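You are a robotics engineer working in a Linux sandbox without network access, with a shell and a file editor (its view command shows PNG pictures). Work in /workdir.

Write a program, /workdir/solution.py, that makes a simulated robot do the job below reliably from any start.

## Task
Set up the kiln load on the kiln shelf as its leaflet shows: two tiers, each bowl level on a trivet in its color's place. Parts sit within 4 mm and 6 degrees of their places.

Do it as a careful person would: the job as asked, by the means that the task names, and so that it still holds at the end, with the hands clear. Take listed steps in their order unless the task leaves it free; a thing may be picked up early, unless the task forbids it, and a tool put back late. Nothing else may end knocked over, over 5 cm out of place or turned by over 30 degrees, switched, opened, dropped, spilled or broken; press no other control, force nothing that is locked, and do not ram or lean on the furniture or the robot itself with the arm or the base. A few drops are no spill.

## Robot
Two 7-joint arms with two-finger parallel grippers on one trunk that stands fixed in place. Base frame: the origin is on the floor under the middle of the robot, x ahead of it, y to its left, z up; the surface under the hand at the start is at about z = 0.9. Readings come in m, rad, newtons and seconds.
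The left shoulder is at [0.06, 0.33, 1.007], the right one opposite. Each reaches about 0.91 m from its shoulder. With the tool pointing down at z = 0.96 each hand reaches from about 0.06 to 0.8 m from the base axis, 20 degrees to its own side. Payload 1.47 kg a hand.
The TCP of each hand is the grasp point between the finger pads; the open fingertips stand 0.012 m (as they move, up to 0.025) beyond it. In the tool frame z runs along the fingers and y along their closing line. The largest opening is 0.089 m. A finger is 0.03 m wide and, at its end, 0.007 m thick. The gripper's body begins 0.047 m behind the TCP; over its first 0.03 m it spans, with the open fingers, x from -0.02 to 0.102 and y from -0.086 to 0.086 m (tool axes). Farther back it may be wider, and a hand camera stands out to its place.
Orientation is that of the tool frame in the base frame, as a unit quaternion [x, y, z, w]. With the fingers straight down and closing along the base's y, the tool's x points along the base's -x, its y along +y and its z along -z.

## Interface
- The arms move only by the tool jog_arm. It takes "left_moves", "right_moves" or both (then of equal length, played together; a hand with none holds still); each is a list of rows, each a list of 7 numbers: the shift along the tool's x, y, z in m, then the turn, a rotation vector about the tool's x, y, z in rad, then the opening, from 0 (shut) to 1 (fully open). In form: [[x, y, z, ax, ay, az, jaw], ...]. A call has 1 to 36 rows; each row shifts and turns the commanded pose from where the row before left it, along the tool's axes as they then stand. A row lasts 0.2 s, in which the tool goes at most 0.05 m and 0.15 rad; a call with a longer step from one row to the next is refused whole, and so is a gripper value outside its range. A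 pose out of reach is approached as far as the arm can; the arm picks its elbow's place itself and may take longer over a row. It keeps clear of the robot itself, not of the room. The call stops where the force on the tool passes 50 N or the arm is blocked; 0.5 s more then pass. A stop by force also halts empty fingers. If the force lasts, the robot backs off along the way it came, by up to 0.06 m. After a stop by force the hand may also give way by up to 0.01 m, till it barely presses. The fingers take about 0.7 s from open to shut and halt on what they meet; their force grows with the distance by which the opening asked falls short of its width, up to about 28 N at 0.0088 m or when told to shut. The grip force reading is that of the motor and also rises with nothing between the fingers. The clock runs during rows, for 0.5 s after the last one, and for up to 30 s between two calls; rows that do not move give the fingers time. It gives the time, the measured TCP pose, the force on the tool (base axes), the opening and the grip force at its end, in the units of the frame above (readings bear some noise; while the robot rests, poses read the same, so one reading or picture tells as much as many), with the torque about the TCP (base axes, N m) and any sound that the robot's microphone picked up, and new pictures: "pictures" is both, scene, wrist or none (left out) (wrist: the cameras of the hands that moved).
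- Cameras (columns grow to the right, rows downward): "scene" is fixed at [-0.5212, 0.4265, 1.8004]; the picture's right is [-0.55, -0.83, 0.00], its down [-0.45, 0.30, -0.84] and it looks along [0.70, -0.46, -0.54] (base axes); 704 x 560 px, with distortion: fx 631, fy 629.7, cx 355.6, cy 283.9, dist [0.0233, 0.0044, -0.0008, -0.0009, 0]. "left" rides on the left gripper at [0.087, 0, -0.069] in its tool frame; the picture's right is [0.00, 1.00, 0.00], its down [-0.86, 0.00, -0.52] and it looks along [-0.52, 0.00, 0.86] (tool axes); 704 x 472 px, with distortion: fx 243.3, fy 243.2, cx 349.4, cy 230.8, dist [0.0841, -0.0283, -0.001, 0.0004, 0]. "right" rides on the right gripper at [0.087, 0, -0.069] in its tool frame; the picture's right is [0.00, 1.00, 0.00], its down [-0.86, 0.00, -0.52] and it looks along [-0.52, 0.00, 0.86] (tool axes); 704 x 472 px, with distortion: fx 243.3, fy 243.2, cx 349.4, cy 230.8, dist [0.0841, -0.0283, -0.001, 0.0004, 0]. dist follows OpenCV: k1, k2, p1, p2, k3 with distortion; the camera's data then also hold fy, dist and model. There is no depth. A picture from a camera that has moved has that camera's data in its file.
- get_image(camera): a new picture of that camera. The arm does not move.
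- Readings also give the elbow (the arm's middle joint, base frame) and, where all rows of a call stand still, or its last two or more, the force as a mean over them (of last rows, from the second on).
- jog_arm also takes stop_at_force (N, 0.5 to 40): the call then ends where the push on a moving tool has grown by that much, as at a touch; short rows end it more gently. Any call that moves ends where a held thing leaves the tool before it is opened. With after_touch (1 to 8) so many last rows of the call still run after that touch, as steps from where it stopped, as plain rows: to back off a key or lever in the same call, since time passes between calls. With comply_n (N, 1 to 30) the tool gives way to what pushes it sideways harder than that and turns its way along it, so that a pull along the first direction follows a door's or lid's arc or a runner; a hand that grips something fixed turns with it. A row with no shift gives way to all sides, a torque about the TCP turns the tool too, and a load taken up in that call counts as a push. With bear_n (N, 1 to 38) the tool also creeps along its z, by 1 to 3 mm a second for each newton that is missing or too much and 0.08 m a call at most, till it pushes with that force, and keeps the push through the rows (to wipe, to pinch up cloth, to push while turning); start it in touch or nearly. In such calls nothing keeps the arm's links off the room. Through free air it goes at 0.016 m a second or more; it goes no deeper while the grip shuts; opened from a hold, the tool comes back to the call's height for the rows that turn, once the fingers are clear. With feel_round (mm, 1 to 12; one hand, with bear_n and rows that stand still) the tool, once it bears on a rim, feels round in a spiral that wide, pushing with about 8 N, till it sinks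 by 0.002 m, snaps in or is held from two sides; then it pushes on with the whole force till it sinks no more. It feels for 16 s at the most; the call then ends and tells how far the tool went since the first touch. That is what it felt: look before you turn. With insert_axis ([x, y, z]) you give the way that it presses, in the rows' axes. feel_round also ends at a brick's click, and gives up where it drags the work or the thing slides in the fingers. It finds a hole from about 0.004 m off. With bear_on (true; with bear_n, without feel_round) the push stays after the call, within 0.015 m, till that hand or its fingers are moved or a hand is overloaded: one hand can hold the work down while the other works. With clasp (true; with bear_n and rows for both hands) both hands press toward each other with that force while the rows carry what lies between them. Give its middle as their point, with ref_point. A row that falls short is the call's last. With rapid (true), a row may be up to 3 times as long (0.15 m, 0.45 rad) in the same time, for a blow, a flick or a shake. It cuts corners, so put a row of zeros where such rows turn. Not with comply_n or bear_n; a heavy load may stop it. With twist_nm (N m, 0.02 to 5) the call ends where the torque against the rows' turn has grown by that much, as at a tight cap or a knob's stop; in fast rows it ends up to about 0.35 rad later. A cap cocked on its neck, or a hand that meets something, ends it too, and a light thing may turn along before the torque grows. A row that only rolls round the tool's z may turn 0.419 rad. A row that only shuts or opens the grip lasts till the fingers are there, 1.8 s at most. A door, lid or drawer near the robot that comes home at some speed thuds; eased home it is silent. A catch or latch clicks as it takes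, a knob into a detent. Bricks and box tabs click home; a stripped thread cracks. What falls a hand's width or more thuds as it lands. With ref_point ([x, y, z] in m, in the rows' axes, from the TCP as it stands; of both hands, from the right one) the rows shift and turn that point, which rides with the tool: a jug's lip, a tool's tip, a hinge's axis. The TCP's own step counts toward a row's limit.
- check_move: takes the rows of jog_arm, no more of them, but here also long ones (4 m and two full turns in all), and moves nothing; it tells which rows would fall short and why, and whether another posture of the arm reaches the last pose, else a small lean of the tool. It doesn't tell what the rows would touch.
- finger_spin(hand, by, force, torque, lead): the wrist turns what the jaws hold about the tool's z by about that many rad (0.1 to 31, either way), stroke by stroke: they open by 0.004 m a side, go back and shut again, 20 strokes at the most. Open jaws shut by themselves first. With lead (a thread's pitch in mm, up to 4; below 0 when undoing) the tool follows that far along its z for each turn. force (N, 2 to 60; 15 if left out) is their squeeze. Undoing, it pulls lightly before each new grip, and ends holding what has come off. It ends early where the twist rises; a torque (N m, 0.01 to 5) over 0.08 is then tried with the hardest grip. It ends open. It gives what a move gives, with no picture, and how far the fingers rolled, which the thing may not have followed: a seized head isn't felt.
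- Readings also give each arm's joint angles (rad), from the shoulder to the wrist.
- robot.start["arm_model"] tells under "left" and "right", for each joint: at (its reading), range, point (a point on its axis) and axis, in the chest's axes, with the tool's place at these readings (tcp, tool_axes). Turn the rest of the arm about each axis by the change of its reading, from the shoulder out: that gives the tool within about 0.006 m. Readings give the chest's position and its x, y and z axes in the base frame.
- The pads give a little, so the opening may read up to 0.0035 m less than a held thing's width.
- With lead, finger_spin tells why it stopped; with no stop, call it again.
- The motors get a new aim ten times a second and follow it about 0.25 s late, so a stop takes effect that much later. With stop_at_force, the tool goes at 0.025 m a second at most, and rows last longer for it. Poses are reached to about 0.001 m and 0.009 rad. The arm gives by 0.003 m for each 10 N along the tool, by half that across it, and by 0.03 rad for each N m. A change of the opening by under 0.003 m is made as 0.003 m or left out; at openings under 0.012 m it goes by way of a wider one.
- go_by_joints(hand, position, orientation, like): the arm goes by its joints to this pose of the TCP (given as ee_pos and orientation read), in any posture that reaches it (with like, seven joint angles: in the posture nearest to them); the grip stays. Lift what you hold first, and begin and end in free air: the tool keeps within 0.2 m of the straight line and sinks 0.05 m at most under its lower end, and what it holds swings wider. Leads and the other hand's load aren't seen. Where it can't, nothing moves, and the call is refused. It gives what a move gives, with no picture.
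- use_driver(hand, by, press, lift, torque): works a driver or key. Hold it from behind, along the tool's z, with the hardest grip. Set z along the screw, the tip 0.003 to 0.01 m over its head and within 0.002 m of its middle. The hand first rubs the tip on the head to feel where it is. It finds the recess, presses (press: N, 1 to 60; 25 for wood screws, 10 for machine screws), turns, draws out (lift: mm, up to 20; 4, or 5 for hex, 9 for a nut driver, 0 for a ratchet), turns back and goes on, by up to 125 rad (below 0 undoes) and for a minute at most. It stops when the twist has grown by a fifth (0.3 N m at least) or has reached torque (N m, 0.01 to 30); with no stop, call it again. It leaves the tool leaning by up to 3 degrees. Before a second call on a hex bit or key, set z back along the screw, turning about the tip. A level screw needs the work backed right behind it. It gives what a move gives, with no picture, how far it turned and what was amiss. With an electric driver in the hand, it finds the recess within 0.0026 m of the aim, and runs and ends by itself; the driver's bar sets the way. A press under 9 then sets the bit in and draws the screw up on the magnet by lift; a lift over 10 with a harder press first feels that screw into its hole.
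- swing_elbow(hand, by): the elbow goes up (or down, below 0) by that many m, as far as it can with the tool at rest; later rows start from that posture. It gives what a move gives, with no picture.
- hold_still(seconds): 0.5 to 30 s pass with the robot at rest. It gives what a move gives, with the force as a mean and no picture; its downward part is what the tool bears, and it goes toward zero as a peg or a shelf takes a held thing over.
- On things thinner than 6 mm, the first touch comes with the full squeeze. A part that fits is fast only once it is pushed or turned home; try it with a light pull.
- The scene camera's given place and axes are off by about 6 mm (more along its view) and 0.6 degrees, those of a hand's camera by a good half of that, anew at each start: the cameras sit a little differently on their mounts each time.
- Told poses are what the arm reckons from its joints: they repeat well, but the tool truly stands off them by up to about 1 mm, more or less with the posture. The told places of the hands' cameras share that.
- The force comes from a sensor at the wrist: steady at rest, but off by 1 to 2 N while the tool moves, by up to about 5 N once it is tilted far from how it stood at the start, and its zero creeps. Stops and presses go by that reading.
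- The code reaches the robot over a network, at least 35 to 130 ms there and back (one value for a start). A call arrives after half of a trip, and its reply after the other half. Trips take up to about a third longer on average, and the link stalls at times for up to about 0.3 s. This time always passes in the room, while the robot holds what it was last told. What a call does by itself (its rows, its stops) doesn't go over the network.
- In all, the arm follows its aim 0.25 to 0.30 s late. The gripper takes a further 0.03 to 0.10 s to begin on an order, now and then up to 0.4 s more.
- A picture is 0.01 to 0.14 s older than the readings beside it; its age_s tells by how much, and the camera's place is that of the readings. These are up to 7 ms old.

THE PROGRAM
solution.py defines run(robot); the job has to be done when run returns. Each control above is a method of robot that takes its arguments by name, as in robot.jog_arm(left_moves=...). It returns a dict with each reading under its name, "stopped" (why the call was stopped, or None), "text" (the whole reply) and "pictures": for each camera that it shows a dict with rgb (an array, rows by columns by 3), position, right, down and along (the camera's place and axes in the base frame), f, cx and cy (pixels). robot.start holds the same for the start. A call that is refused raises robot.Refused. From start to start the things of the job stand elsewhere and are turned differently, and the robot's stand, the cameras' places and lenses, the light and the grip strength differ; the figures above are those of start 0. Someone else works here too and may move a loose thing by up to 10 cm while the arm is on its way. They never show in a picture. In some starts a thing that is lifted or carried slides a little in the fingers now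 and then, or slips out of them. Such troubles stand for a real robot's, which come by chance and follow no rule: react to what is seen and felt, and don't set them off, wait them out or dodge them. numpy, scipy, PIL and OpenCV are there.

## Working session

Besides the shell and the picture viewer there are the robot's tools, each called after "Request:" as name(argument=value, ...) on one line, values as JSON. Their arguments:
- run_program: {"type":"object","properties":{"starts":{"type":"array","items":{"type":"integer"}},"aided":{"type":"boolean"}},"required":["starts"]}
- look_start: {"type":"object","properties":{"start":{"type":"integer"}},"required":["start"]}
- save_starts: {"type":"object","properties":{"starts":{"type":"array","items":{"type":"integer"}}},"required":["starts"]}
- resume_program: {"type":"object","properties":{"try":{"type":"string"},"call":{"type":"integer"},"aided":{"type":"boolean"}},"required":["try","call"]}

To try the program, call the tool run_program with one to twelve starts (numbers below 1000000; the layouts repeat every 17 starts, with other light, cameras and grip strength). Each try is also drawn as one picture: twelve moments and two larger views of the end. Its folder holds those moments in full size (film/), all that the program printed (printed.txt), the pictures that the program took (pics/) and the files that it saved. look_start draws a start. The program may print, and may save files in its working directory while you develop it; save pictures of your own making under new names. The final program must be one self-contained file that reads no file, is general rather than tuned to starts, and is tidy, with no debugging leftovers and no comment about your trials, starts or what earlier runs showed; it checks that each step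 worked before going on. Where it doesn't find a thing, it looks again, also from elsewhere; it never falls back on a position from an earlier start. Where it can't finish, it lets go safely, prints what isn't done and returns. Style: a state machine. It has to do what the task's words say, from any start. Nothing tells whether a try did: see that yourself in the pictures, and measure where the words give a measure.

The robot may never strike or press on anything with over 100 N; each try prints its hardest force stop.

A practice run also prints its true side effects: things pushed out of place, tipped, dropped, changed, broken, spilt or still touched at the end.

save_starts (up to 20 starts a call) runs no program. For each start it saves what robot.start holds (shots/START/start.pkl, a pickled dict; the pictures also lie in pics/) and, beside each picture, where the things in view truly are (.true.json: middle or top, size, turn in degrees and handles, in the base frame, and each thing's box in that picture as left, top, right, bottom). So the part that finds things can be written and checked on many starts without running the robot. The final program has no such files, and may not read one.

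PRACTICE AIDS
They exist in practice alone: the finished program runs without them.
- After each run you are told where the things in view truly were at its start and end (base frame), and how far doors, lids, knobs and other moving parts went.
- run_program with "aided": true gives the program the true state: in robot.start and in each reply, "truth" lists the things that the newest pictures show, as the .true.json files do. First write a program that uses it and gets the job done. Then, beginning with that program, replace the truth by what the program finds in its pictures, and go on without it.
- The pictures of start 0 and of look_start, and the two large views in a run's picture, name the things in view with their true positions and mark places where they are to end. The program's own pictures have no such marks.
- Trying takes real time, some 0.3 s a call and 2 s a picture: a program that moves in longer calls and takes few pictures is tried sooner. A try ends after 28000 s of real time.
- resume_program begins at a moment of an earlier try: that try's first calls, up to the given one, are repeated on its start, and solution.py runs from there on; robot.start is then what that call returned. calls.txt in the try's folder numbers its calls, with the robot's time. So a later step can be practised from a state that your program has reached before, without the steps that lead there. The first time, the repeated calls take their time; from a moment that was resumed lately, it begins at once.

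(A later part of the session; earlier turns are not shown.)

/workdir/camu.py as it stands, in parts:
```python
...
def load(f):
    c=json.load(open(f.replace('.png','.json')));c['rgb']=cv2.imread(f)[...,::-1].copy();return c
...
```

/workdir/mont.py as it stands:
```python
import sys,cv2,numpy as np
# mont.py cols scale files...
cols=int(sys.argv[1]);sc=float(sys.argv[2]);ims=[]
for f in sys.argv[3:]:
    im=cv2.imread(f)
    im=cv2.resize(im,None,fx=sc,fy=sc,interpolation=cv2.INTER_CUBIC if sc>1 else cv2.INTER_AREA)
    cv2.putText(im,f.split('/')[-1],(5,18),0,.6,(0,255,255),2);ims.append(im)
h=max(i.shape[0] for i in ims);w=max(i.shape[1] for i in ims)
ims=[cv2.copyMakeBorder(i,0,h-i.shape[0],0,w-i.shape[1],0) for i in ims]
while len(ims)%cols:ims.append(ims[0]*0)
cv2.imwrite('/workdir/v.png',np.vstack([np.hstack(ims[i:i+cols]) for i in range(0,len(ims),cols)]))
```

```bash
cd /workdir; python3 -c "
import pickle,numpy as np
from scipy.spatial.transform import Rotation as Rot
np.set_printoptions(precision=4,suppress=True,linewidth=200)
for s in range(0,17,2):
    d=pickle.load(open(f'shots/{s}/start.pkl','rb'))
    for h in ('left','right'):
        c=d['pictures'][h];R=Rot.from_quat(d[h+'_orientation']).as_matrix()
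        print(s,h,R.T@(c['position']-d[h+'_ee_pos']),R.T@c['along'],R.T@c['right'],c['f'],c['cx'],c['cy'],c['dist'])
"
```

```text
0 left [ 0.0849 -0.0008 -0.069 ] [-0.5179 -0.0001  0.8555] [0.0012 1.     0.0009] 243.3 349.4 230.8 [ 0.0841 -0.0283 -0.001   0.0004  0.    ]
0 right [ 0.0867 -0.0007 -0.0692] [-0.5178 -0.0013  0.8554] [-0.0005  1.      0.0013] 243.3 349.4 230.8 [ 0.0841 -0.0283 -0.001   0.0004  0.    ]
2 left [ 0.085  -0.0006 -0.0692] [-0.5174  0.0002  0.8558] [-0.0006  1.     -0.0005] 243.3 349.4 230.8 [ 0.0841 -0.0283 -0.001   0.0004  0.    ]
2 right [ 0.0868 -0.001  -0.0693] [-0.5177 -0.      0.8555] [-0.0004  1.     -0.0003] 243.3 349.4 230.8 [ 0.0841 -0.0283 -0.001   0.0004  0.    ]
4 left [ 0.0851 -0.0009 -0.0687] [-0.5175  0.0002  0.8557] [-0.0004  1.     -0.0004] 243.3 349.4 230.8 [ 0.0841 -0.0283 -0.001   0.0004  0.    ]
4 right [ 0.0866 -0.0008 -0.069 ] [-0.5179  0.0002  0.8554] [-0.0002  1.     -0.0004] 243.3 349.4 230.8 [ 0.0841 -0.0283 -0.001   0.0004  0.    ]
6 left [ 0.085  -0.0007 -0.0687] [-0.5178  0.0002  0.8556] [-0.0007  1.     -0.0007] 243.3 349.4 230.8 [ 0.0841 -0.0283 -0.001   0.0004  0.    ]
6 right [ 0.0867 -0.0006 -0.0692] [-0.5168  0.0002  0.8561] [-0.001   1.     -0.0009] 243.3 349.4 230.8 [ 0.0841 -0.0283 -0.001   0.0004  0.    ]
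8 left [ 0.0847 -0.0008 -0.0686] [-0.518   0.0002  0.8555] [-0.0001  1.     -0.0002] 243.3 349.4 230.8 [ 0.0841 -0.0283 -0.001   0.0004  0.    ]
8 right [ 0.0868 -0.0008 -0.0693] [-0.5178  0.0003  0.8556] [0.0007 1.     0.0001] 243.3 349.4 230.8 [ 0.0841 -0.0283 -0.001   0.0004  0.    ]
10 left [ 0.085  -0.0006 -0.0689] [-0.5177  0.0015  0.8555] [-0.0002  1.     -0.0018] 243.3 349.4 230.8 [ 0.0841 -0.0283 -0.001   0.0004  0.    ]
10 right [ 0.0868 -0.0003 -0.0692] [-0.518   0.0002  0.8554] [ 0.      1.     -0.0002] 243.3 349.4 230.8 [ 0.0841 -0.0283 -0.001   0.0004  0.    ]
12 left [ 0.0852 -0.0009 -0.069 ] [-0.5162  0.0005  0.8564] [0.0016 1.     0.0003] 243.3 349.4 230.8 [ 0.0841 -0.0283 -0.001   0.0004  0.    ]
12 right [ 0.0867 -0.0009 -0.0692] [-0.5165 -0.0009  0.8563] [0.001  1.     0.0016] 243.3 349.4 230.8 [ 0.0841 -0.0283 -0.001   0.0004  0.    ]
14 left [ 0.0849 -0.0008 -0.069 ] [-0.5175  0.0008  0.8557] [-0.0014  1.     -0.0018] 243.3 349.4 230.8 [ 0.0841 -0.0283 -0.001   0.0004  0.    ]
14 right [ 0.0868 -0.0004 -0.0694] [-0.518   0.0007  0.8554] [-0.0015  1.     -0.0016] 243.3 349.4 230.8 [ 0.0841 -0.0283 -0.001   0.0004  0.    ]
16 left [ 0.0851 -0.0007 -0.069 ] [-0.5163 -0.0008  0.8564] [-0.0004  1.      0.0006] 243.3 349.4 230.8 [ 0.0841 -0.0283 -0.001   0.0004  0.    ]
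16 right [ 0.0864 -0.0008 -0.0692] [-0.5171 -0.0009  0.8559] [-0.0012  1.      0.0003] 243.3 349.4 230.8 [ 0.0841 -0.0283 -0.001   0.0004  0.    ]
```

```bash
cd /workdir; cat > base.py <<'E'
import numpy as np, cv2, pickle, json, time
from scipy.spatial.transform import Rotation as Rot
np.set_printoptions(precision=4,suppress=True,linewidth=200)
def down(yaw=0.,pitch=0.):
    return Rot.from_euler('ZY',[yaw,-pitch]).as_matrix()@np.diag([-1.,1,-1])
class Arm:
    def __init__(s,robot,side):
        s.r=robot;s.side=side;s.sg=1 if side=='left' else -1;s.sh=np.array([.06,.33*s.sg,1.007]);s.jaw=1.;s.sync(robot.start);s.resync=False
    def az(s,p):return np.arctan2(p[1]-s.sh[1],p[0]-s.sh[0])
    def read(s,o):
        s.last=o;s.mp=np.array(o[s.side+'_ee_pos']);s.mR=Rot.from_quat(o[s.side+'_orientation']).as_matrix()
    def sync(s,o):
        s.read(o);s.p=s.mp;s.R=s.mR
        s.yaw=np.arctan2(-s.R[0,1],s.R[1,1]);s.pitch=np.arcsin(s.R[:,2]@[np.cos(s.yaw),np.sin(s.yaw),0])
    def phi(s,p,yaw):return (yaw-s.az(p))%(2*np.pi)
    def ready(s,p,yaw):
        p=np.array(p,float);az=s.az(p)
        o=s.r.go_by_joints(hand=s.side,position=p.tolist(),orientation=Rot.from_matrix(down(yaw)).as_quat().tolist(),like=[-s.sg*az,-.5,0,1.8,0,1.3,s.sg*(s.phi(p,yaw)-np.pi)])
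        s.sync(o);print(s.side,'ready',o['t'],o[s.side+'_joint angles'],(s.p-p)*1000)
    def move(s,p=None,yaw=None,pitch=None,jaw=None,step=0.045,pictures='none',still=0,**kw):
        p=s.p if p is None else np.array(p,float);yaw=s.yaw if yaw is None else yaw;pitch=s.pitch if pitch is None else pitch
        jaw=s.jaw if jaw is None else jaw
        dy=s.phi(p,yaw)-s.phi(s.p,s.yaw)+s.az(p)-s.az(s.p)
        n=max(1,int(np.ceil(max(np.linalg.norm(p-s.p)/step,np.hypot(dy,pitch-s.pitch)/0.14))))
        rows=[];Rc=s.R
        for i in range(1,n+1):
            Rn=down(s.yaw+dy*i/n,s.pitch+(pitch-s.pitch)*i/n)
            rows.append([*(Rc.T@(p-s.p)/n),*Rot.from_matrix(Rc.T@Rn).as_rotvec(),jaw]);Rc=Rn
        rows+=[[0]*6+[jaw]]*still
        rows=[[float(v) for v in r] for r in rows];n=len(rows)
        for i in range(0,n,36):
            o=s.r.jog_arm(**{s.side+'_moves':rows[i:i+36]},pictures=pictures if i+36>=n else 'none',**kw)
            if o['stopped']:break
        s.jaw=jaw;s.read(o);s.p,s.R,s.yaw,s.pitch=p,Rc,yaw,pitch
        print(s.side[0],p,'%.2f %.2f'%(yaw,pitch),'err',np.round((s.mp-p)*1000,1),np.round(Rot.from_matrix(s.mR@Rc.T).as_rotvec()*1000),'t',o['t'],o['stopped'] or '',o[s.side+'_opening'],o[s.side+'_wrist_force'],np.round(o[s.side+'_joint angles'],1),'OUT' if 'out of reach' in o['text'] else '')
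        if o['stopped'] or 'out of reach' in o['text'] or s.resync:s.sync(o)
        return o
    def look(s,tgt,yaw,pitch,dist,ang=.3,**kw):
        # target lies ang rad off the tool's z, seen from the camera
        R=down(yaw,pitch);d=R@np.array([-np.sin(ang),0,np.cos(ang)])
        return s.move(np.array(tgt)-d*dist-R@np.array([.086,0,-.069]),yaw,pitch,pictures='wrist',**kw)
E
cat > ex.py <<'E'
def run(robot):
    L=Arm(robot,'left');R=Arm(robot,'right')
    R.ready([.3,-.5,1.15],2.)
    L.ready([.35,.3,1.15],.8)
    S=[.415,.005,.914]
    for a in (L,R):
        az=a.az(S)
        for ph,pi,di in ((.6,0,.24),(1.8,.2,.27),(3.1,-.3,.24),(4.4,0,.3),(5.6,-.2,.22)):
            a.look(S,az+ph,pi,di)
        if a is L:
            T=[.266,.02,.91];az=a.az(T)
            a.move([.28,.02,1.06])
            for ph,pi,di in ((5.6,.3,.135),(4.4,.3,.135),(3.1,.0,.13),(1.9,.3,.135),(.9,.4,.135)):
                a.look(T,az+ph,pi,di,.35)
            a.move([.30,.10,1.0],pitch=0)
            for jaw in (1,.5,0):
                a.move([.27,.10,.935],jaw=jaw,still=4)
                a.move([.27,.10,.908],step=.001,stop_at_force=3,pictures='wrist' if jaw<1 else 'none')
                print(a.last['text'].split('\n')[:12])
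                a.move(still=3);a.move([.27,.10,.935])
            a.move([.27,.1,1.1],jaw=1);a.move([.3,.5,1.15])
    D=[.5,-.21,.905];az=R.az(D)
    for ph,pi,di in ((5.6,0,.19),(4.,.4,.2),(2.5,0,.2),(.6,.5,.2)):
        R.look(D,az+ph,pi,di)
    for ph,pi,di in ((.6,.5,.16),(2.,.3,.16),(3.5,.3,.16)):
        R.look([.43,-.4,.91],az+ph,pi,di,.35)
    R.move([.3,-.5,1.15])
E
cat base.py ex.py > solution.py
```

```text
(no output)
```

Request:
run_program(starts=[8])

```text
start 8: the program ran to its end; ended at 102 s after 42 calls; force stops 0; side effects: none; picture: runs/006_start8/film.png
truly, at the start (base frame, m): kiln shelf middle [0.415, 0.005, 0.907], turned -90.0 degrees; kiln post middle [0.436, 0.178, 0.927], turned -172.0 degrees; kiln post middle [0.287, -0.098, 0.927], turned -122.0 degrees; kiln post middle [0.581, 0.05, 0.927], turned -62.0 degrees; kiln post middle [0.593, -0.055, 0.927], turned -122.0 degrees; steel deck middle [0.5, -0.21, 0.92], turned -90.0 degrees; wing trivet middle [0.266, 0.02, 0.91], turned 77.0 degrees; red enamel bowl middle [0.524, -0.467, 0.91], turned 160.0 degrees; wing trivet middle [0.377, 0.182, 0.91], turned 89.0 degrees; yellow enamel bowl middle [0.601, -0.423, 0.91], turned -40.0 degrees; wing trivet middle [0.559, 0.119, 0.91], turned -104.0 degrees; green enamel bowl middle [0.421, -0.363, 0.91], turned -81.0 degrees; wing trivet middle [0.514, 0.236, 0.91], turned -156.0 degrees; blue enamel bowl middle [0.523, -0.368, 0.91], turned -32.0 degrees; wing trivet middle [0.311, 0.434, 0.91], turned -84.0 degrees; orange enamel bowl middle [0.622, -0.52, 0.91], turned 107.0 degrees
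truly, at the end (base frame, m): kiln shelf middle [0.415, 0.005, 0.907], turned -90.0 degrees; kiln post middle [0.436, 0.178, 0.927], turned -172.0 degrees; kiln post middle [0.287, -0.098, 0.927], turned -122.0 degrees; kiln post middle [0.581, 0.05, 0.927], turned -62.0 degrees; kiln post middle [0.593, -0.055, 0.927], turned -122.0 degrees; steel deck middle [0.5, -0.21, 0.92], turned -90.0 degrees; wing trivet middle [0.266, 0.02, 0.91], turned 77.0 degrees; red enamel bowl middle [0.524, -0.467, 0.91], turned 160.0 degrees; wing trivet middle [0.377, 0.182, 0.91], turned 89.0 degrees; yellow enamel bowl middle [0.601, -0.423, 0.91], turned -40.0 degrees; wing trivet middle [0.559, 0.119, 0.91], turned -104.0 degrees; green enamel bowl middle [0.421, -0.363, 0.91], turned -81.0 degrees; wing trivet middle [0.514, 0.236, 0.91], turned -156.0 degrees; blue enamel bowl middle [0.523, -0.368, 0.91], turned -32.0 degrees; wing trivet middle [0.311, 0.434, 0.91], turned -84.0 degrees; orange enamel bowl middle [0.622, -0.52, 0.91], turned 107.0 degrees
4369, 1.2841]', 'right_ee_pos: [0.3, -0.5, 1.1501]', 'right_orientation: [0.842, -0.54, -0.001, 0.001]', 'right_wrist_force: [0.2, -0.1, 0.1]']
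l [0.2693 0.0999 0.9247] -0.09 0.00 err [-0.1 -0.2  0. ] [2. 2. 0.] t 56.3  0.0 [0.2, 0.2, 0.1] [ 1.2 -0.5 -0.3  2.6 -0.2  1.  -2.2] 
l [0.27  0.1   0.935] -0.09 0.00 err [ 0.   0.2 -0.3] [2. 0. 0.] t 57.1  0.0 [0.4, 0.3, -0.1] [ 1.2 -0.5 -0.3  2.6 -0.2  1.1 -2.2] 
l [0.27 0.1  1.1 ] -0.09 0.00 err [ 0.7  0.  -0.9] [ 2.  4. -2.] t 58.5  0.0884 [0.2, 0.3, -0.3] [ 1.2 -0.6 -0.3  2.2 -0.1  1.5 -2.2] 
l [0.3  0.5  1.15] -0.09 0.00 err [ 0.7 -0.3  0.1] [-2.  2. -2.] t 68.8  0.0884 [0.3, 0.2, 0.0] [-0.9 -0.6  0.2  2.   0.1  1.7  2.3] 
r [0.4182 0.0197 1.0743] 1.36 0.00 err [-0.2  0.9  0.1] [-4. -1.  3.] t 71.8  0.0889 [0.4, -1.3, -0.1] [-1.1 -0.5  1.6  1.6  0.5  1.5  2.2] 
r [ 0.4412 -0.0124  1.1004] 2.56 0.20 err [0.2 0.8 0.1] [1. 0. 4.] t 74.2  0.0889 [0.1, 0.1, -0.3] [-1.5 -0.3  1.9  1.5  0.5  1.7  1. ] 
r [ 0.3684 -0.0355  1.0627] 3.86 -0.30 err [-1.   0.7  1.2] [-2. -5.  6.] t 76.8  0.0889 [0.0, -0.3, 0.4] [-1.3  0.7  2.3  2.2 -0.7  1.2  0.6] 
r [0.4139 0.0074 1.1316] 5.16 0.00 err [ 0.1  0.5 -0.3] [-6. -1.  2.] t 79.4  0.0889 [0.1, -0.2, -0.2] [-0.4  0.6  1.7  1.4 -0.6  1.8 -0.8] 
r [0.4635 0.0086 1.0482] 6.36 -0.20 err [ 0.3  1.3 -0.1] [-3.  0.  1.] t 81.9  0.0889 [0.4, 0.0, 0.0] [-0.2  1.   1.7  1.3 -0.8  1.9 -2. ] 
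r [ 0.5273 -0.2221  1.0175] 5.87 0.00 err [0.4 1.6 1.5] [-1. -4.  4.] t 83.7  0.0889 [0.2, 0.1, 0.2] [-1.   1.   1.9  1.8 -1.   1.7 -1.8] 
r [ 0.5098 -0.1895  1.0279] 4.27 0.40 err [0.7 1.1 1.4] [-7.  1.  4.] t 86.8  0.0889 [0.0, 0.5, -0.3] [-0.5  0.6  1.4  1.5 -0.7  1.9 -0.3] 
r [ 0.475  -0.2001  1.0271] 2.77 0.00 err [0.4 1.2 0.8] [-1. -8.  5.] t 89.8  0.0889 [0.3, 0.1, -0.1] [-1.5  0.4  2.   2.  -0.4  1.3  1. ] 
r [ 0.4774 -0.2366  1.025 ] 0.87 0.50 err [0.3 0.8 1.1] [ 2. -0.  1.] t 93.4  0.0889 [0.3, -0.1, 0.4] [-2.2  0.6  2.4  2.4 -0.1  0.8  2.5] 
r [ 0.4225 -0.4089  0.9963] 0.87 0.50 err [0.6 0.5 1. ] [ 2. -5.  3.] t 95.0  0.0889 [0.0, -0.1, 0.0] [-2.5  0.9  2.2  2.5 -0.3  1.   2.2] 
r [ 0.4263 -0.3956  0.9969] 2.27 0.30 err [0.9 0.3 1.2] [-1.  2.  5.] t 97.8  0.0889 [-0.2, -0.1, 0.5] [-1.8  0.8  1.9  2.1 -0.5  1.6  1.2] 
r [ 0.4254 -0.4033  0.9969] 3.77 0.30 err [1.6 1.1 1. ] [ 0. -4.  7.] t 100.6  0.0889 [-0.2, -0.3, -0.1] [-1.5  1.   2.   2.  -0.9  1.9  0. ] 
r [ 0.3  -0.5   1.15] 3.77 0.30 err [0.5 0.9 0.8] [ 1. -7.  5.] t 102.2  0.0889 [0.0, 0.0, -0.2] [-1.9  1.   2.4  1.8 -0.8  2.4 -0.2]
```

```bash
cd /workdir; cat runs/006_start8/printed.txt | cut -c1-420 | head -34; ls runs/006_start8/pics/*.png | xargs -n1 basename | tr '\n' ' '
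```

```text
right ready 4.2 [-0.616, -0.567, 0.0, 2.03, -0.002, 1.682, 0.525] [-0.6 -0.7 -0.4]
left ready 6.5 [0.164, -0.579, -0.037, 2.035, -0.023, 1.684, -2.208] [-0.2  0.   0.1]
l [0.4299 0.0029 1.0743] -0.14 0.00 err [-0.3 -0.5  0.9] [-6.  2. -1.] t 8.9  0.0889 [0.0, 0.0, 0.2] [ 0.5  0.1  0.2  1.7 -0.   1.4 -2.6] 
l [ 0.3996 -0.0224  1.1004] 1.06 0.20 err [-1.1  0.   0.8] [-2. -3. -1.] t 11.3  0.0889 [0.9, -0.2, -0.4] [ 0.6  0.1  0.3  1.5 -0.2  1.6 -1.2] 
l [0.3712 0.0486 1.0627] 2.36 -0.30 err [-1.  -0.5  0. ] [-6.  0. -5.] t 14.0  0.0889 [0.6, -0.5, -0.2] [ 0.4 -0.5  0.2  2.3  0.2  1.  -0.2] 
l [0.4173 0.0063 1.1316] 3.66 0.00 err [-1.  -0.4 -0. ] [-3.  3. -1.] t 16.7  0.0889 [-0.1, 0.1, 0.1] [ 0.2  0.   0.5  1.5 -0.   1.6  1.3] 
l [ 0.4221 -0.0431  1.0482] 4.86 -0.20 err [-0.9 -1.3  0.7] [-3.  1. -1.] t 19.1  0.0889 [0.3, 0.0, 0.0] [ 0.5  0.3  0.5  1.4 -0.2  1.6  2.7] 
l [0.28 0.02 1.06] 4.86 -0.20 err [-1.1  0.1  0.7] [-4. -0. -4.] t 20.6  0.0889 [0.5, 0.2, 0.2] [ 0.4 -0.2  0.5  1.9  0.   1.6  2.6] 
l [ 0.264  -0.0008  0.977 ] 4.62 0.30 err [-0.9 -0.6  1.2] [-1.  0.  2.] t 22.0  0.0889 [-0.4, 0.1, 0.6] [ 0.6 -0.5  0.3  2.5  0.4  0.9  2.1] 
l [0.2459 0.0144 0.977 ] 3.42 0.30 err [-0.6 -0.5  0.7] [-1. -0. -2.] t 24.4  0.0889 [-0.9, 0.7, 0.7] [ 0.7 -0.3  0.1  2.3  0.3  1.3  1. ] 
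l [0.2445 0.0554 0.9631] 2.12 0.00 err [-1.   0.1  0.3] [-2.  1. -3.] t 27.1  0.0889 [0.1, -0.1, 0.1] [ 0.9 -0.5  0.1  2.5  0.   1.1 -0.1] 
l [0.2787 0.0365 0.977 ] 0.92 0.30 err [-0.8 -1.   0.7] [-2.  4.  0.] t 29.5  0.0889 [1.3, -0.2, -0.3] [ 1.  -0.3  0.1  2.3 -0.3  1.3 -1. ] 
l [0.28   0.0188 0.9787] -0.08 0.40 err [-0.5  0.1  0.4] [1. 5. 1.] t 31.7  0.0889 [1.3, -0.9, -0.8] [ 1.2 -0.5 -0.1  2.5 -0.5  0.9 -1.8] 
l [0.3 0.1 1. ] -0.08 0.00 err [-1.2 -0.7  0.4] [-8.  0. -6.] t 32.9  0.0889 [0.2, 0.0, 0.0] [ 1.2 -0.5 -0.4  2.4 -0.2  1.2 -2.3] 
l [0.27  0.1   0.935] -0.08 0.00 err [-0.8 -0.6  0.9] [-4.  0. -4.] t 34.7  0.0889 [0.2, 0.1, 0.0] [ 1.2 -0.6 -0.3  2.6 -0.2  1.1 -2.2] 
l [0.27  0.1   0.908] -0.08 0.00 err [-0.5 -1.2  4.6] [-4.  0. -4.] t 40.3 stopped in row 25 (left hand): the force on the tool changed by as much as was asked; the commanded pose now lies on the row's line, as far along as the tool got 0.0889 [0.2, 0.0, 0.4] [ 1.2 -0.5 -0.4  2.7 -0.2  1.  -2.2] 
['t: 40.3', 'left_ee_pos: [0.2695, 0.0988, 0.9126]', 'left_orientation: [0.044, 0.999, -0.002, 0.0]', 'left_wrist_force: [0.2, 0.0, 0.4]', 'left_ft_torque: [0.0, 0.03, 0.0]', 'left_opening: 0.0889', 'left_grip_force: 0.1', 'left_joint angles: [1.204, -0.517, -0.358, 2.658, -0.206, 0.979, -2.224]', 'left_elbow: [0.0409, 0.4322, 1.2861]', 'right_ee_pos: [0.3, -0.5, 1.1502]', 'right_orientation: [0.842, -0.54, -0.001, 0
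l [0.2695 0.0988 0.9126] -0.09 0.00 err [0.  0.2 0.1] [4. 2. 0.] t 41.6  0.0889 [0.3, 0.0, 0.6] [ 1.2 -0.5 -0.4  2.7 -0.2  1.  -2.2] 
l [0.27  0.1   0.935] -0.09 0.00 err [0.4 0.1 0.8] [2. 0. 0.] t 42.5  0.0889 [-0.1, 0.2, 0.1] [ 1.2 -0.5 -0.3  2.6 -0.2  1.1 -2.2] 
l [0.27  0.1   0.935] -0.09 0.00 err [0.4 0.1 0.5] [4. 2. 0.] t 44.5  0.0444 [0.3, 0.4, 0.0] [ 1.2 -0.5 -0.3  2.6 -0.2  1.1 -2.2] 
l [0.27  0.1   0.908] -0.09 0.00 err [ 0.4  0.4 16.4] [4. 2. 0.] t 47.7 stopped in row 13 (left hand): the force on the tool changed by as much as was asked; the commanded pose now lies on the row's line, as far along as the tool got 0.0444 [0.2, 0.5, 0.7] [ 1.2 -0.5 -0.3  2.6 -0.2  1.  -2.2] 
['t: 47.7', 'left_ee_pos: [0.2704, 0.1004, 0.9244]', 'left_orientation: [0.044, 0.999, 0.002, -0.001]', 'left_wrist_force: [0.2, 0.5, 0.7]', 'left_ft_torque: [-0.03, 0.03, 0.01]', 'left_opening: 0.0444', 'left_grip_force: 0.0', 'left_joint angles: [1.199, -0.532, -0.347, 2.632, -0.204, 1.026, -2.224]', 'left_elbow: [0.038, 0.435, 1.2848]', 'right_ee_pos: [0.3, -0.5, 1.1502]', 'right_orientation: [0.842, -0.54, -0.001
l [0.2704 0.1004 0.9244] -0.09 -0.00 err [-0.1  0.   0. ] [-6. -2.  0.] t 49.1  0.0444 [0.2, 0.1, 0.1] [ 1.2 -0.5 -0.4  2.6 -0.2  1.  -2.2] 
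l [0.27  0.1   0.935] -0.09 -0.00 err [ 0.   0.5 -0.3] [-8. -2.  2.] t 49.9  0.0444 [0.2, 0.3, 0.1] [ 1.2 -0.6 -0.3  2.6 -0.2  1.1 -2.2] 
l [0.27  0.1   0.935] -0.09 -0.00 err [-0.8  0.4 -0.1] [-8. -2.  2.] t 51.9  0.0 [0.4, 0.2, 0.1] [ 1.2 -0.6 -0.3  2.6 -0.2  1.1 -2.2] 
l [0.27  0.1   0.908] -0.09 -0.00 err [-0.7 -0.1 16.7] [-6. -2.  2.] t 54.9 stopped in row 12 (left hand): the force on the tool changed by as much as was asked; the commanded pose now lies on the row's line, as far along as the tool got 0.0 [0.3, 0.3, 0.3] [ 1.2 -0.5 -0.3  2.6 -0.2  1.  -2.2] 
['t: 54.9', 'left_ee_pos: [0.2693, 0.0999, 0.9247]', 'left_orientation: [0.043, 0.999, -0.003, 0.0]', 'left_wrist_force: [0.3, 0.3, 0.3]', 'left_ft_torque: [-0.05, 0.03, -0.01]', 'left_opening: 0.0', 'left_grip_force: 20.5', 'left_joint angles: [1.197, -0.539, -0.346, 2.637, -0.201, 1.021, -2.225]', 'left_elbow: [0.0371, 0.4369, 1.2841]', 'right_ee_pos: [0.3, -0.5, 1.1501]', 'right_orientation: [0.842, -0.54, -0.001,
l [0.2693 0.0999 0.9247] -0.09 0.00 err [-0.1 -0.2  0. ] [2. 2. 0.] t 56.3  0.0 [0.2, 0.2, 0.1] [ 1.2 -0.5 -0.3  2.6 -0.2  1.  -2.2] 
l [0.27  0.1   0.935] -0.09 0.00 err [ 0.   0.2 -0.3] [2. 0. 0.] t 57.1  0.0 [0.4, 0.3, -0.1] [ 1.2 -0.5 -0.3  2.6 -0.2  1.1 -2.2] 
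l [0.27 0.1  1.1 ] -0.09 0.00 err [ 0.7  0.  -0.9] [ 2.  4. -2.] t 58.5  0.0884 [0.2, 0.3, -0.3] [ 1.2 -0.6 -0.3  2.2 -0.1  1.5 -2.2] 
l [0.3  0.5  1.15] -0.09 0.00 err [ 0.7 -0.3  0.1] [-2.  2. -2.] t 68.8  0.0884 [0.3, 0.2, 0.0] [-0.9 -0.6  0.2  2.   0.1  1.7  2.3] 
r [0.4182 0.0197 1.0743] 1.36 0.00 err [-0.2  0.9  0.1] [-4. -1.  3.] t 71.8  0.0889 [0.4, -1.3, -0.1] [-1.1 -0.5  1.6  1.6  0.5  1.5  2.2] 
r [ 0.4412 -0.0124  1.1004] 2.56 0.20 err [0.2 0.8 0.1] [1. 0. 4.] t 74.2  0.0889 [0.1, 0.1, -0.3] [-1.5 -0.3  1.9  1.5  0.5  1.7  1. ] 
r [ 0.3684 -0.0355  1.0627] 3.86 -0.30 err [-1.   0.7  1.2] [-2. -5.  6.] t 76.8  0.0889 [0.0, -0.3, 0.4] [-1.3  0.7  2.3  2.2 -0.7  1.2  0.6] 
000_left.png 000_right.png 000_scene.png 004_left.png 005_left.png 006_left.png 008_left.png 009_left.png 012_left.png 013_left.png 015_left.png 016_left.png 018_left.png 027_left.png 032_left.png 040_right.png 042_right.png 043_right.png 045_right.png 046_right.png 048_right.png 049_right.png 050_right.png 052_right.png 053_right.png 055_right.png 056_right.png 
```

```bash
cd /workdir; cd runs/006_start8/pics; python3 ../../../mont.py 3 0.9 005_left.png 012_left.png 015_left.png 018_left.png 027_left.png 032_left.png 049_right.png 052_right.png 055_right.png
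```

```text
(no output)
```

View /workdir/v.png

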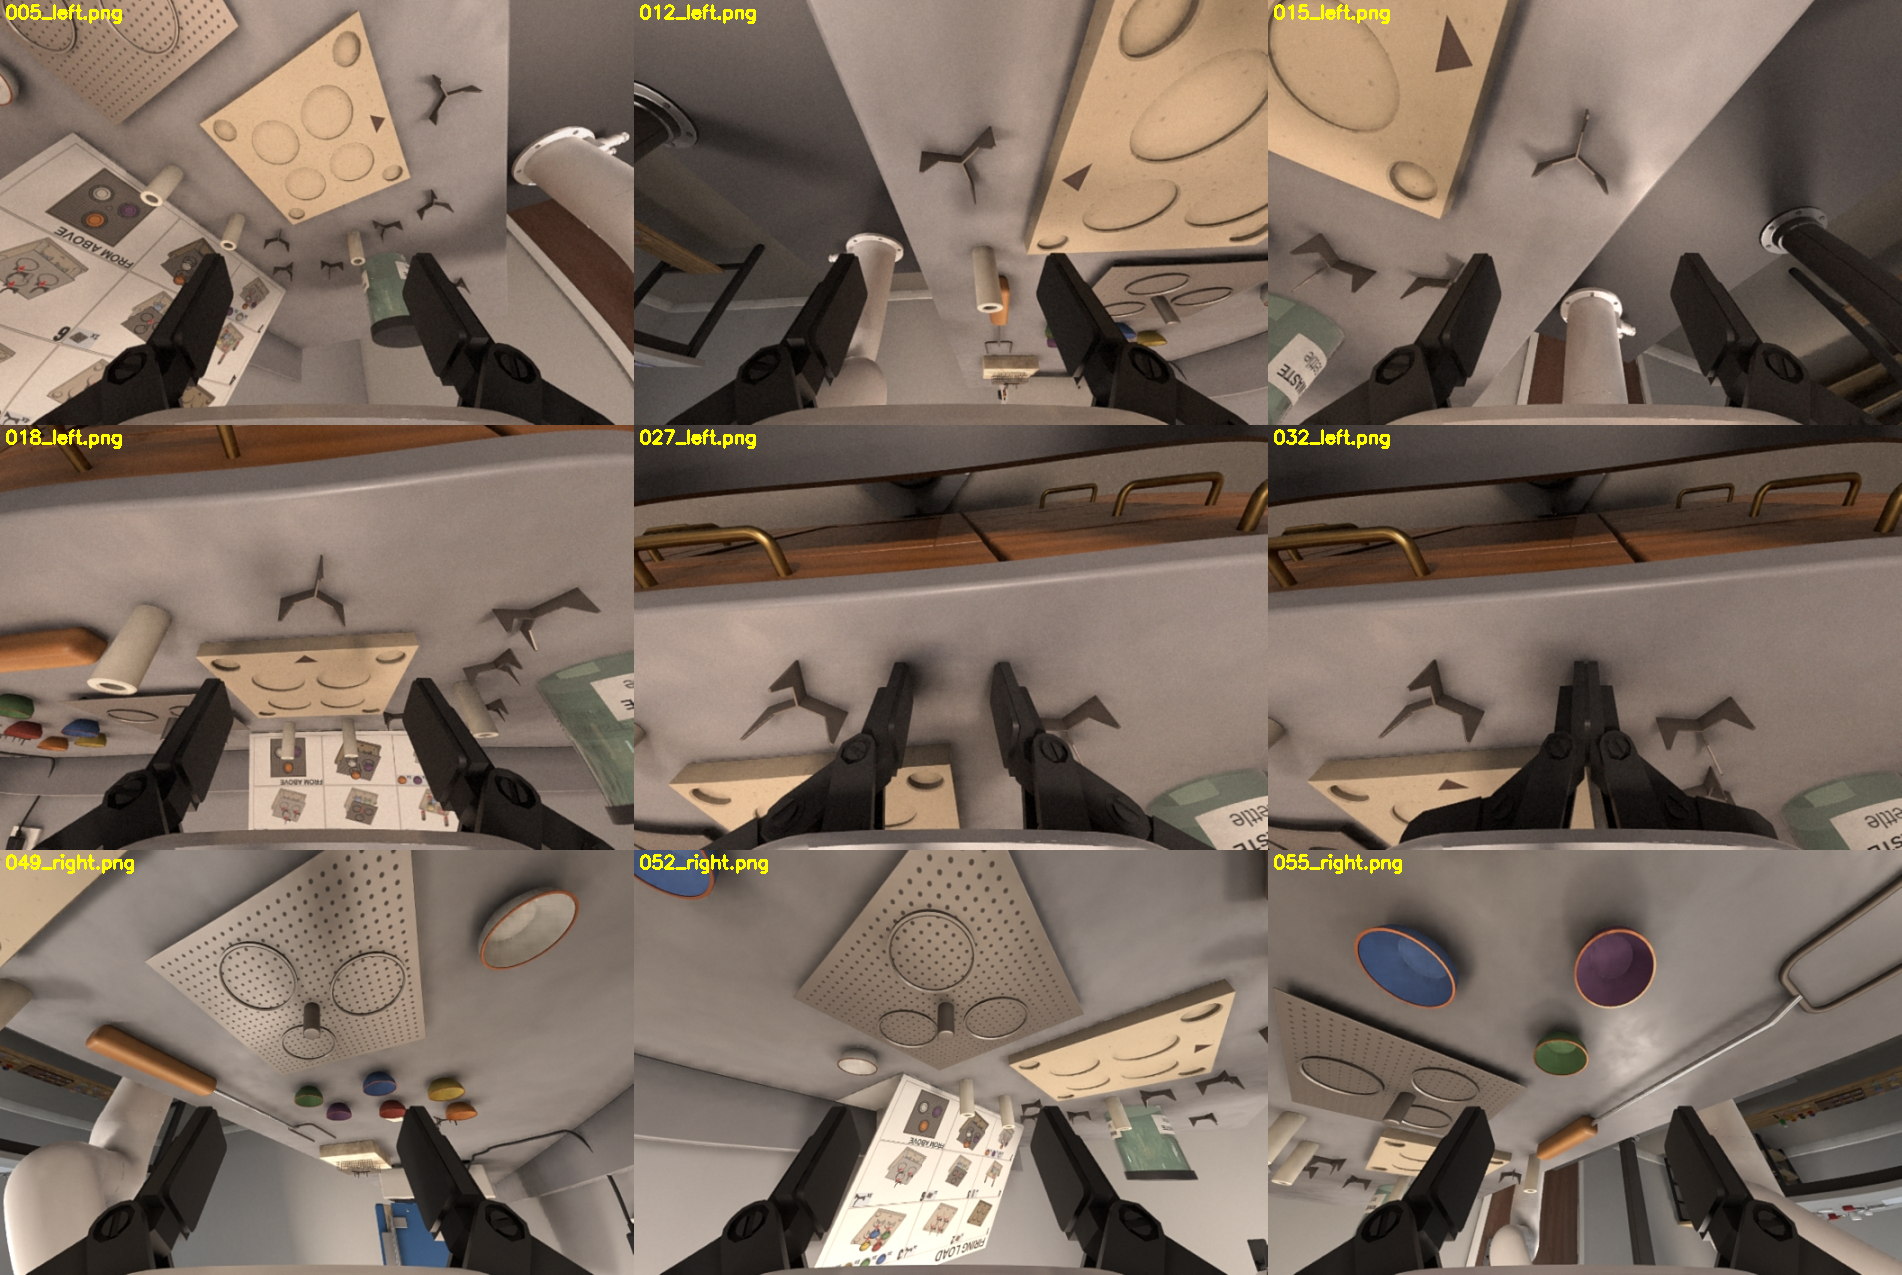

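```bash
mkdir -p /workdir/src; cd /workdir; cat > dev0.py <<'E'
import numpy as np,cv2,json,glob
from scipy.spatial.transform import Rotation as Rot
from scipy.optimize import least_squares
np.set_printoptions(precision=4,suppress=True,linewidth=200)
class V:
    def __init__(s,f):
        c=json.load(open(f.replace('.png','.json')));s.c=c;s.f=f;s.rgb=cv2.imread(f)[...,::-1].astype(np.float32)
        R=np.array([c['right'],c['down'],c['along']]).T;u,_,v=np.linalg.svd(R);s.R0=u@v;s.p0=np.array(c['position']);s.hand='left' if 'left' in f else 'right'
        s.set(np.zeros(6));s.sm=cv2.GaussianBlur(s.rgb,(0,0),.6)
    def set(s,d):
        s.R=s.R0@Rot.from_rotvec(d[3:]).as_matrix();s.p=s.p0+s.R0@d[:3]
    def proj(s,P):
        c=s.c;Q=(np.asarray(P)-s.p)@s.R;x=Q[...,0]/Q[...,2];y=Q[...,1]/Q[...,2];k1,k2,p1,p2,_=c['dist'];r=x*x+y*y;g=1+k1*r+k2*r*r
        return np.stack([c['f']*(x*g+2*p1*x*y+p2*(r+2*x*x))+c['cx'],c['fy']*(y*g+p1*(r+2*y*y)+2*p2*x*y)+c['cy']],-1)
    def ray(s,uv):
        c=s.c;K=np.array([[c['f'],0,c['cx']],[0,c['fy'],c['cy']],[0,0,1.]])
        n=cv2.undistortPointsIter(np.array(uv,float).reshape(-1,1,2),K,np.array(c['dist'],float),None,None,(3,30,1e-9)).reshape(-1,2)
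        v=np.c_[n,np.ones(len(n))]@s.R.T;return v/np.linalg.norm(v,axis=1)[:,None]
    def samp(s,im,uv,I=cv2.INTER_CUBIC):
        uv=uv.astype(np.float32);return cv2.remap(im,uv[...,0],uv[...,1],I)
    def rect(s,o,ex,ey,w,h,res):
        u,v=np.meshgrid(np.arange(int(w/res))*res,np.arange(int(h/res))*res)
        return s.samp(s.rgb,s.proj(np.array(o)+u[...,None]*np.array(ex)+v[...,None]*np.array(ey)))
    def edges(s,P,T,w,rng):
        a=s.proj(P);t=s.proj(P+T*1e-4)-a;t/=np.linalg.norm(t,axis=1)[:,None];n=np.c_[t[:,1],-t[:,0]]
        o=np.arange(-rng,rng+.1,.5);im=s.sm@np.float32(w)
        pr=sum(s.samp(im,a[:,None]+o[None,:,None]*n[:,None]+k*t[:,None]) for k in(-1,0,1))/3
        g=pr[:,2:]-pr[:,:-2];k=np.clip(np.argmax(g*np.exp(-.5*(o[1:-1]/rng)**2),1),1,g.shape[1]-2);i=np.arange(len(k))
        den=g[i,k-1]-2*g[i,k]+g[i,k+1];d=o[1:-1][k]+.5*np.clip(.5*(g[i,k-1]-g[i,k+1])/np.minimum(den,-1e-6),-1,1)
        ok=(g[i,k]>5)&(a[:,0]>5)&(a[:,0]<698)&(a[:,1]>5)&(a[:,1]<275)
        return a+n*d[:,None],n,ok
def poly(C,step,z,m=.002):
    P=[];T=[]
    for a,b in zip(C,np.roll(C,-1,0)):
        L=np.linalg.norm(b-a);t=(b-a)/L
        for u in np.linspace(m,L-m,int(L/step)):P.append([*(a+t*u),z]);T.append([*t,0])
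    return np.array(P),np.array(T)
def Rz(a):return Rot.from_euler('z',a).as_matrix()
E
cat > t1.py <<'E'
from dev0 import *
d='runs/006_start8/pics/'
vs=[V(d+f+'.png') for f in '004_left 005_left 006_left 008_left 009_left 040_right 042_right 043_right 045_right 046_right'.split()]
P,T=poly(np.array([[-1,-1],[1,-1],[1,1],[-1,1]])*.09,.004,0)
x=np.r_[np.zeros(12),.415,.005,.914,-np.pi/2,1]
def W(x):return (P*x[16])@Rz(x[15]).T+x[12:15]
def st(x):
    for v in vs:v.set(x[:6] if v.hand=='left' else x[6:12])
for rng in (9,5,3,2):
    st(x);ob=[v.edges(W(x),T@Rz(x[15]).T,(.7,.7,-.4),rng) for v in vs]
    def res(x):
        st(x);return [((v.proj(W(x))-q)*n).sum(1)[ok] for v,(q,n,ok) in zip(vs,ob)]
    x=least_squares(lambda x:np.concatenate(res(x)+[[(x[16]-1)*1e3]]),x,loss='soft_l1',f_scale=.3,x_scale=.001).x
    print(rng,x[:12]*1000,x[12:],[(len(r),round(np.median(r),2),round(r.std(),2)) for r in res(x)])
np.save('cal8.npy',x)
st(x)
R=Rz(x[15]);im=np.median([v.rect(x[12:15]+R@[-.1,.1,0],R[:,0],-R[:,1],.2,.2,.00025) for v in vs],0)
v=V('runs/003_start8/pics/022_right.png');v.set(x[6:12]);ims=[]
dv=[V(d+f+'_right.png') for f in ('048','049','050','052')]
for v in dv:v.set(x[6:12])
best=[]
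for z in np.arange(.900,.915,.0005):
    a=[v.rect([.55,-.26+.1,z],[0,-1,0],[-1,0,0],.1,.1,.0004).mean(2) for v in dv];a=[i-cv2.GaussianBlur(i,(0,0),6) for i in a]
    best.append((np.mean([np.corrcoef(a[i].ravel(),a[j].ravel())[0,1] for i in range(4) for j in range(i)]),z))
print(sorted(best)[-4:]);z=max(best)[1]
im2=np.median([v.rect([.6,-.11,z],[0,-1,0],[-1,0,0],.2,.2,.00025) for v in dv],0)
cv2.imwrite('v.png',np.hstack([im,im2])[...,::-1])
E
python3 t1.py
```

```text
9 [-1.0113 -2.3642 -0.0576 -0.1382  4.6622 -3.3346  1.6664 -2.6253  1.8336 -6.9218  5.4205 -4.4436] [ 0.4152  0.0046  0.914  -1.5627  1.    ] [(180, np.float64(0.0), np.float64(0.23)), (180, np.float64(0.07), np.float64(0.74)), (164, np.float64(0.11), np.float64(0.19)), (180, np.float64(-0.03), np.float64(1.72)), (179, np.float64(-0.11), np.float64(1.39)), (180, np.float64(0.07), np.float64(0.24)), (173, np.float64(-0.07), np.float64(2.15)), (167, np.float64(-0.07), np.float64(0.35)), (180, np.float64(-0.02), np.float64(0.89)), (180, np.float64(0.1), np.float64(1.63))]
5 [-1.1234 -2.294  -0.0487  0.1164  5.1851 -3.8981  1.677  -2.6897  1.792  -7.1838  5.5657 -5.1173] [ 0.4152  0.0046  0.914  -1.562   1.    ] [(180, np.float64(-0.0), np.float64(0.22)), (180, np.float64(0.06), np.float64(0.26)), (165, np.float64(0.09), np.float64(0.19)), (180, np.float64(-0.0), np.float64(0.21)), (180, np.float64(-0.1), np.float64(0.23)), (180, np.float64(0.07), np.float64(0.24)), (166, np.float64(-0.06), np.float64(0.34)), (165, np.float64(-0.07), np.float64(0.35)), (180, np.float64(-0.01), np.float64(0.34)), (180, np.float64(0.1), np.float64(0.5))]
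3 [-1.1154 -2.2989 -0.0505  0.0985  5.156  -3.8822  1.678  -2.689   1.7934 -7.179   5.5611 -5.1056] [ 0.4152  0.0046  0.914  -1.562   1.    ] [(180, np.float64(-0.0), np.float64(0.22)), (180, np.float64(0.06), np.float64(0.26)), (165, np.float64(0.09), np.float64(0.19)), (180, np.float64(-0.01), np.float64(0.21)), (180, np.float64(-0.11), np.float64(0.23)), (180, np.float64(0.06), np.float64(0.24)), (166, np.float64(-0.05), np.float64(0.34)), (165, np.float64(-0.07), np.float64(0.35)), (180, np.float64(-0.02), np.float64(0.34)), (180, np.float64(0.1), np.float64(0.5))]
2 [-1.1137 -2.3019 -0.0445  0.0991  5.1093 -3.7416  1.6843 -2.6953  1.799  -7.1975  5.5016 -4.9694] [ 0.4152  0.0046  0.914  -1.5621  1.    ] [(180, np.float64(0.0), np.float64(0.23)), (180, np.float64(0.06), np.float64(0.26)), (165, np.float64(0.08), np.float64(0.19)), (180, np.float64(-0.01), np.float64(0.21)), (180, np.float64(-0.11), np.float64(0.23)), (180, np.float64(0.06), np.float64(0.24)), (165, np.float64(-0.05), np.float64(0.31)), (165, np.float64(-0.08), np.float64(0.35)), (180, np.float64(-0.01), np.float64(0.34)), (180, np.float64(0.1), np.float64(0.5))]
[(np.float64(0.36997030210759574), np.float64(0.9099999999999989)), (np.float64(0.3722581295571575), np.float64(0.9114999999999988)), (np.float64(0.4917075503364264), np.float64(0.9109999999999988)), (np.float64(0.49664471835762886), np.float64(0.9104999999999989))][ WARN:0@2.185] global loadsave.cpp:1063 imwrite_ Unsupported depth image for selected encoder is fallbacked to CV_8U.
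```

View /workdir/v.png

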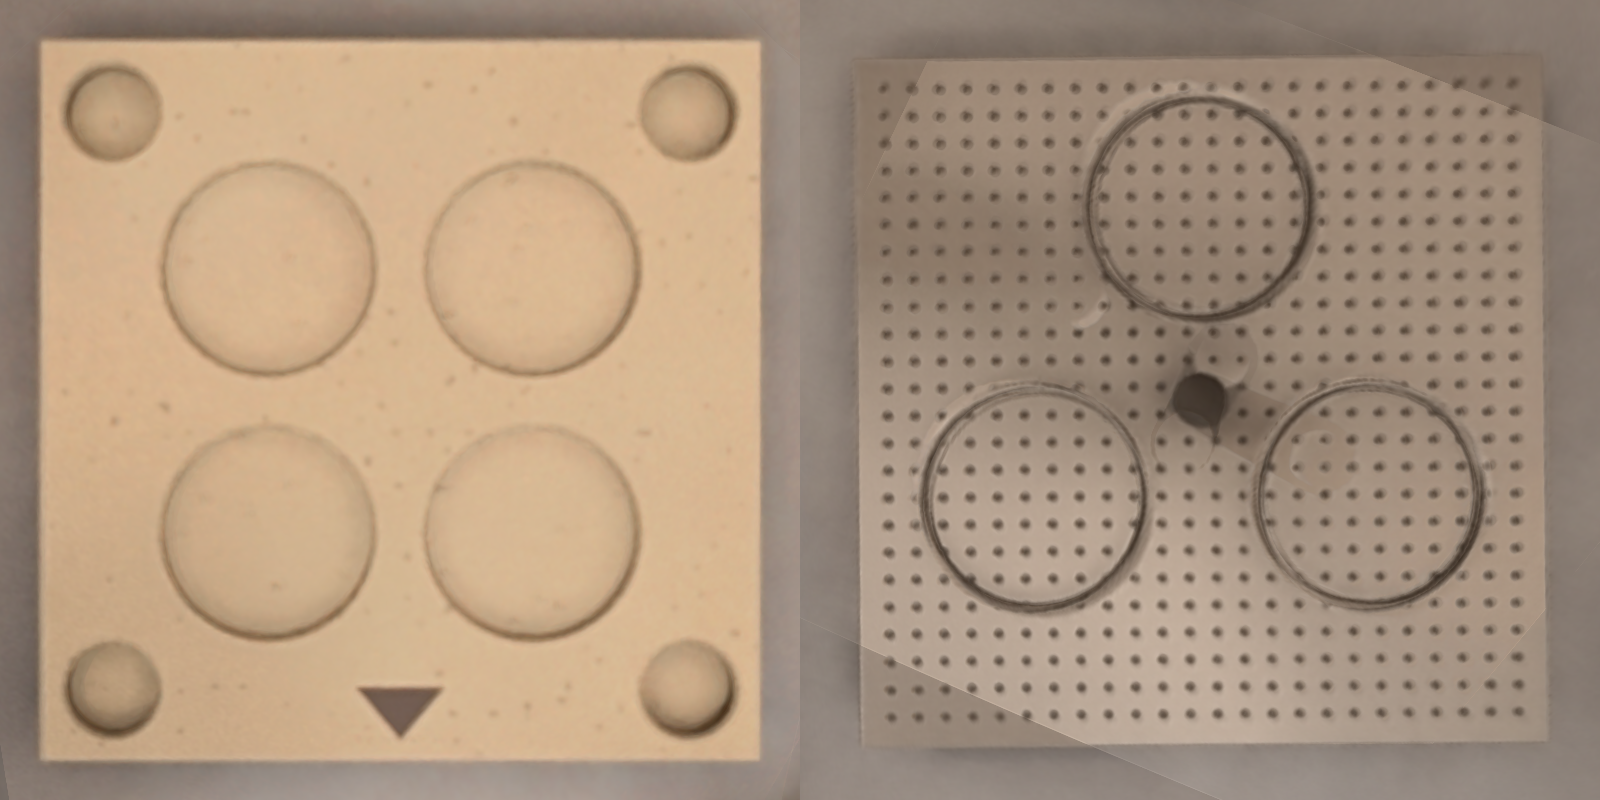

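```bash
cd /workdir; cat > t2.py <<'E'
from dev0 import *
d='runs/006_start8/pics/';x=np.load('cal8.npy')
vs=[V(d+f+'_left.png') for f in '012 013 015 016 018 032'.split()]
for v in vs:v.set(x[:6])
def dark(v):
    g=v.sm.mean(2);return 1-g/cv2.morphologyEx(g,cv2.MORPH_CLOSE,np.ones((31,31)))
D=[dark(v) for v in vs]
r,z=np.meshgrid(np.linspace(.003,.023,12),[.007,.009]);r=r.ravel();z=z.ravel()
def sc(p):
    P=np.concatenate([np.c_[p[0]+r*np.cos(p[2]+k*2.0944),p[1]+r*np.sin(p[2]+k*2.0944),.9+z] for k in range(3)])
    return -sum(v.samp(cv2.GaussianBlur(q,(0,0),1),v.proj(P)[None]).mean() for v,q in zip(vs,D))
from scipy.optimize import minimize
a=np.radians(167);p=np.array([.266-.006*np.cos(a),.02-.006*np.sin(a),a])
p=minimize(sc,p,method='Nelder-Mead',options=dict(initial_simplex=p+np.vstack([np.zeros(3),np.diag([.002,.002,.05])]),xatol=1e-5)).x;print(p,np.degrees(p[2]))
ims=[]
for k in range(3):
    a=p[2]+k*2.0944;e=np.array([np.cos(a),np.sin(a),0]);n=np.array([-e[1],e[0],0]);o=np.array([p[0],p[1],.9])
    o_=sorted(vs,key=lambda v:-abs((v.p-o)@n)/np.linalg.norm(v.p-o)**2)[:2]
    for v in o_:
        im=v.rect(o-e*.005+[0,0,.025],e,[0,0,-1],.035,.03,.00007).clip(0,255).astype(np.uint8).copy()
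        for g in range(0,36,5):
            for h in range(0,31,5):cv2.circle(im,(int(g/.07),int(h/.07)),2,(255,0,0),-1)
        ims.append(im)
cv2.imwrite('v.png',np.vstack([np.hstack(ims[0::2]),np.hstack(ims[1::2])])[...,::-1])
E
python3 t2.py
```

```text
[0.2737 0.019  2.8885] 165.49882493476935
```

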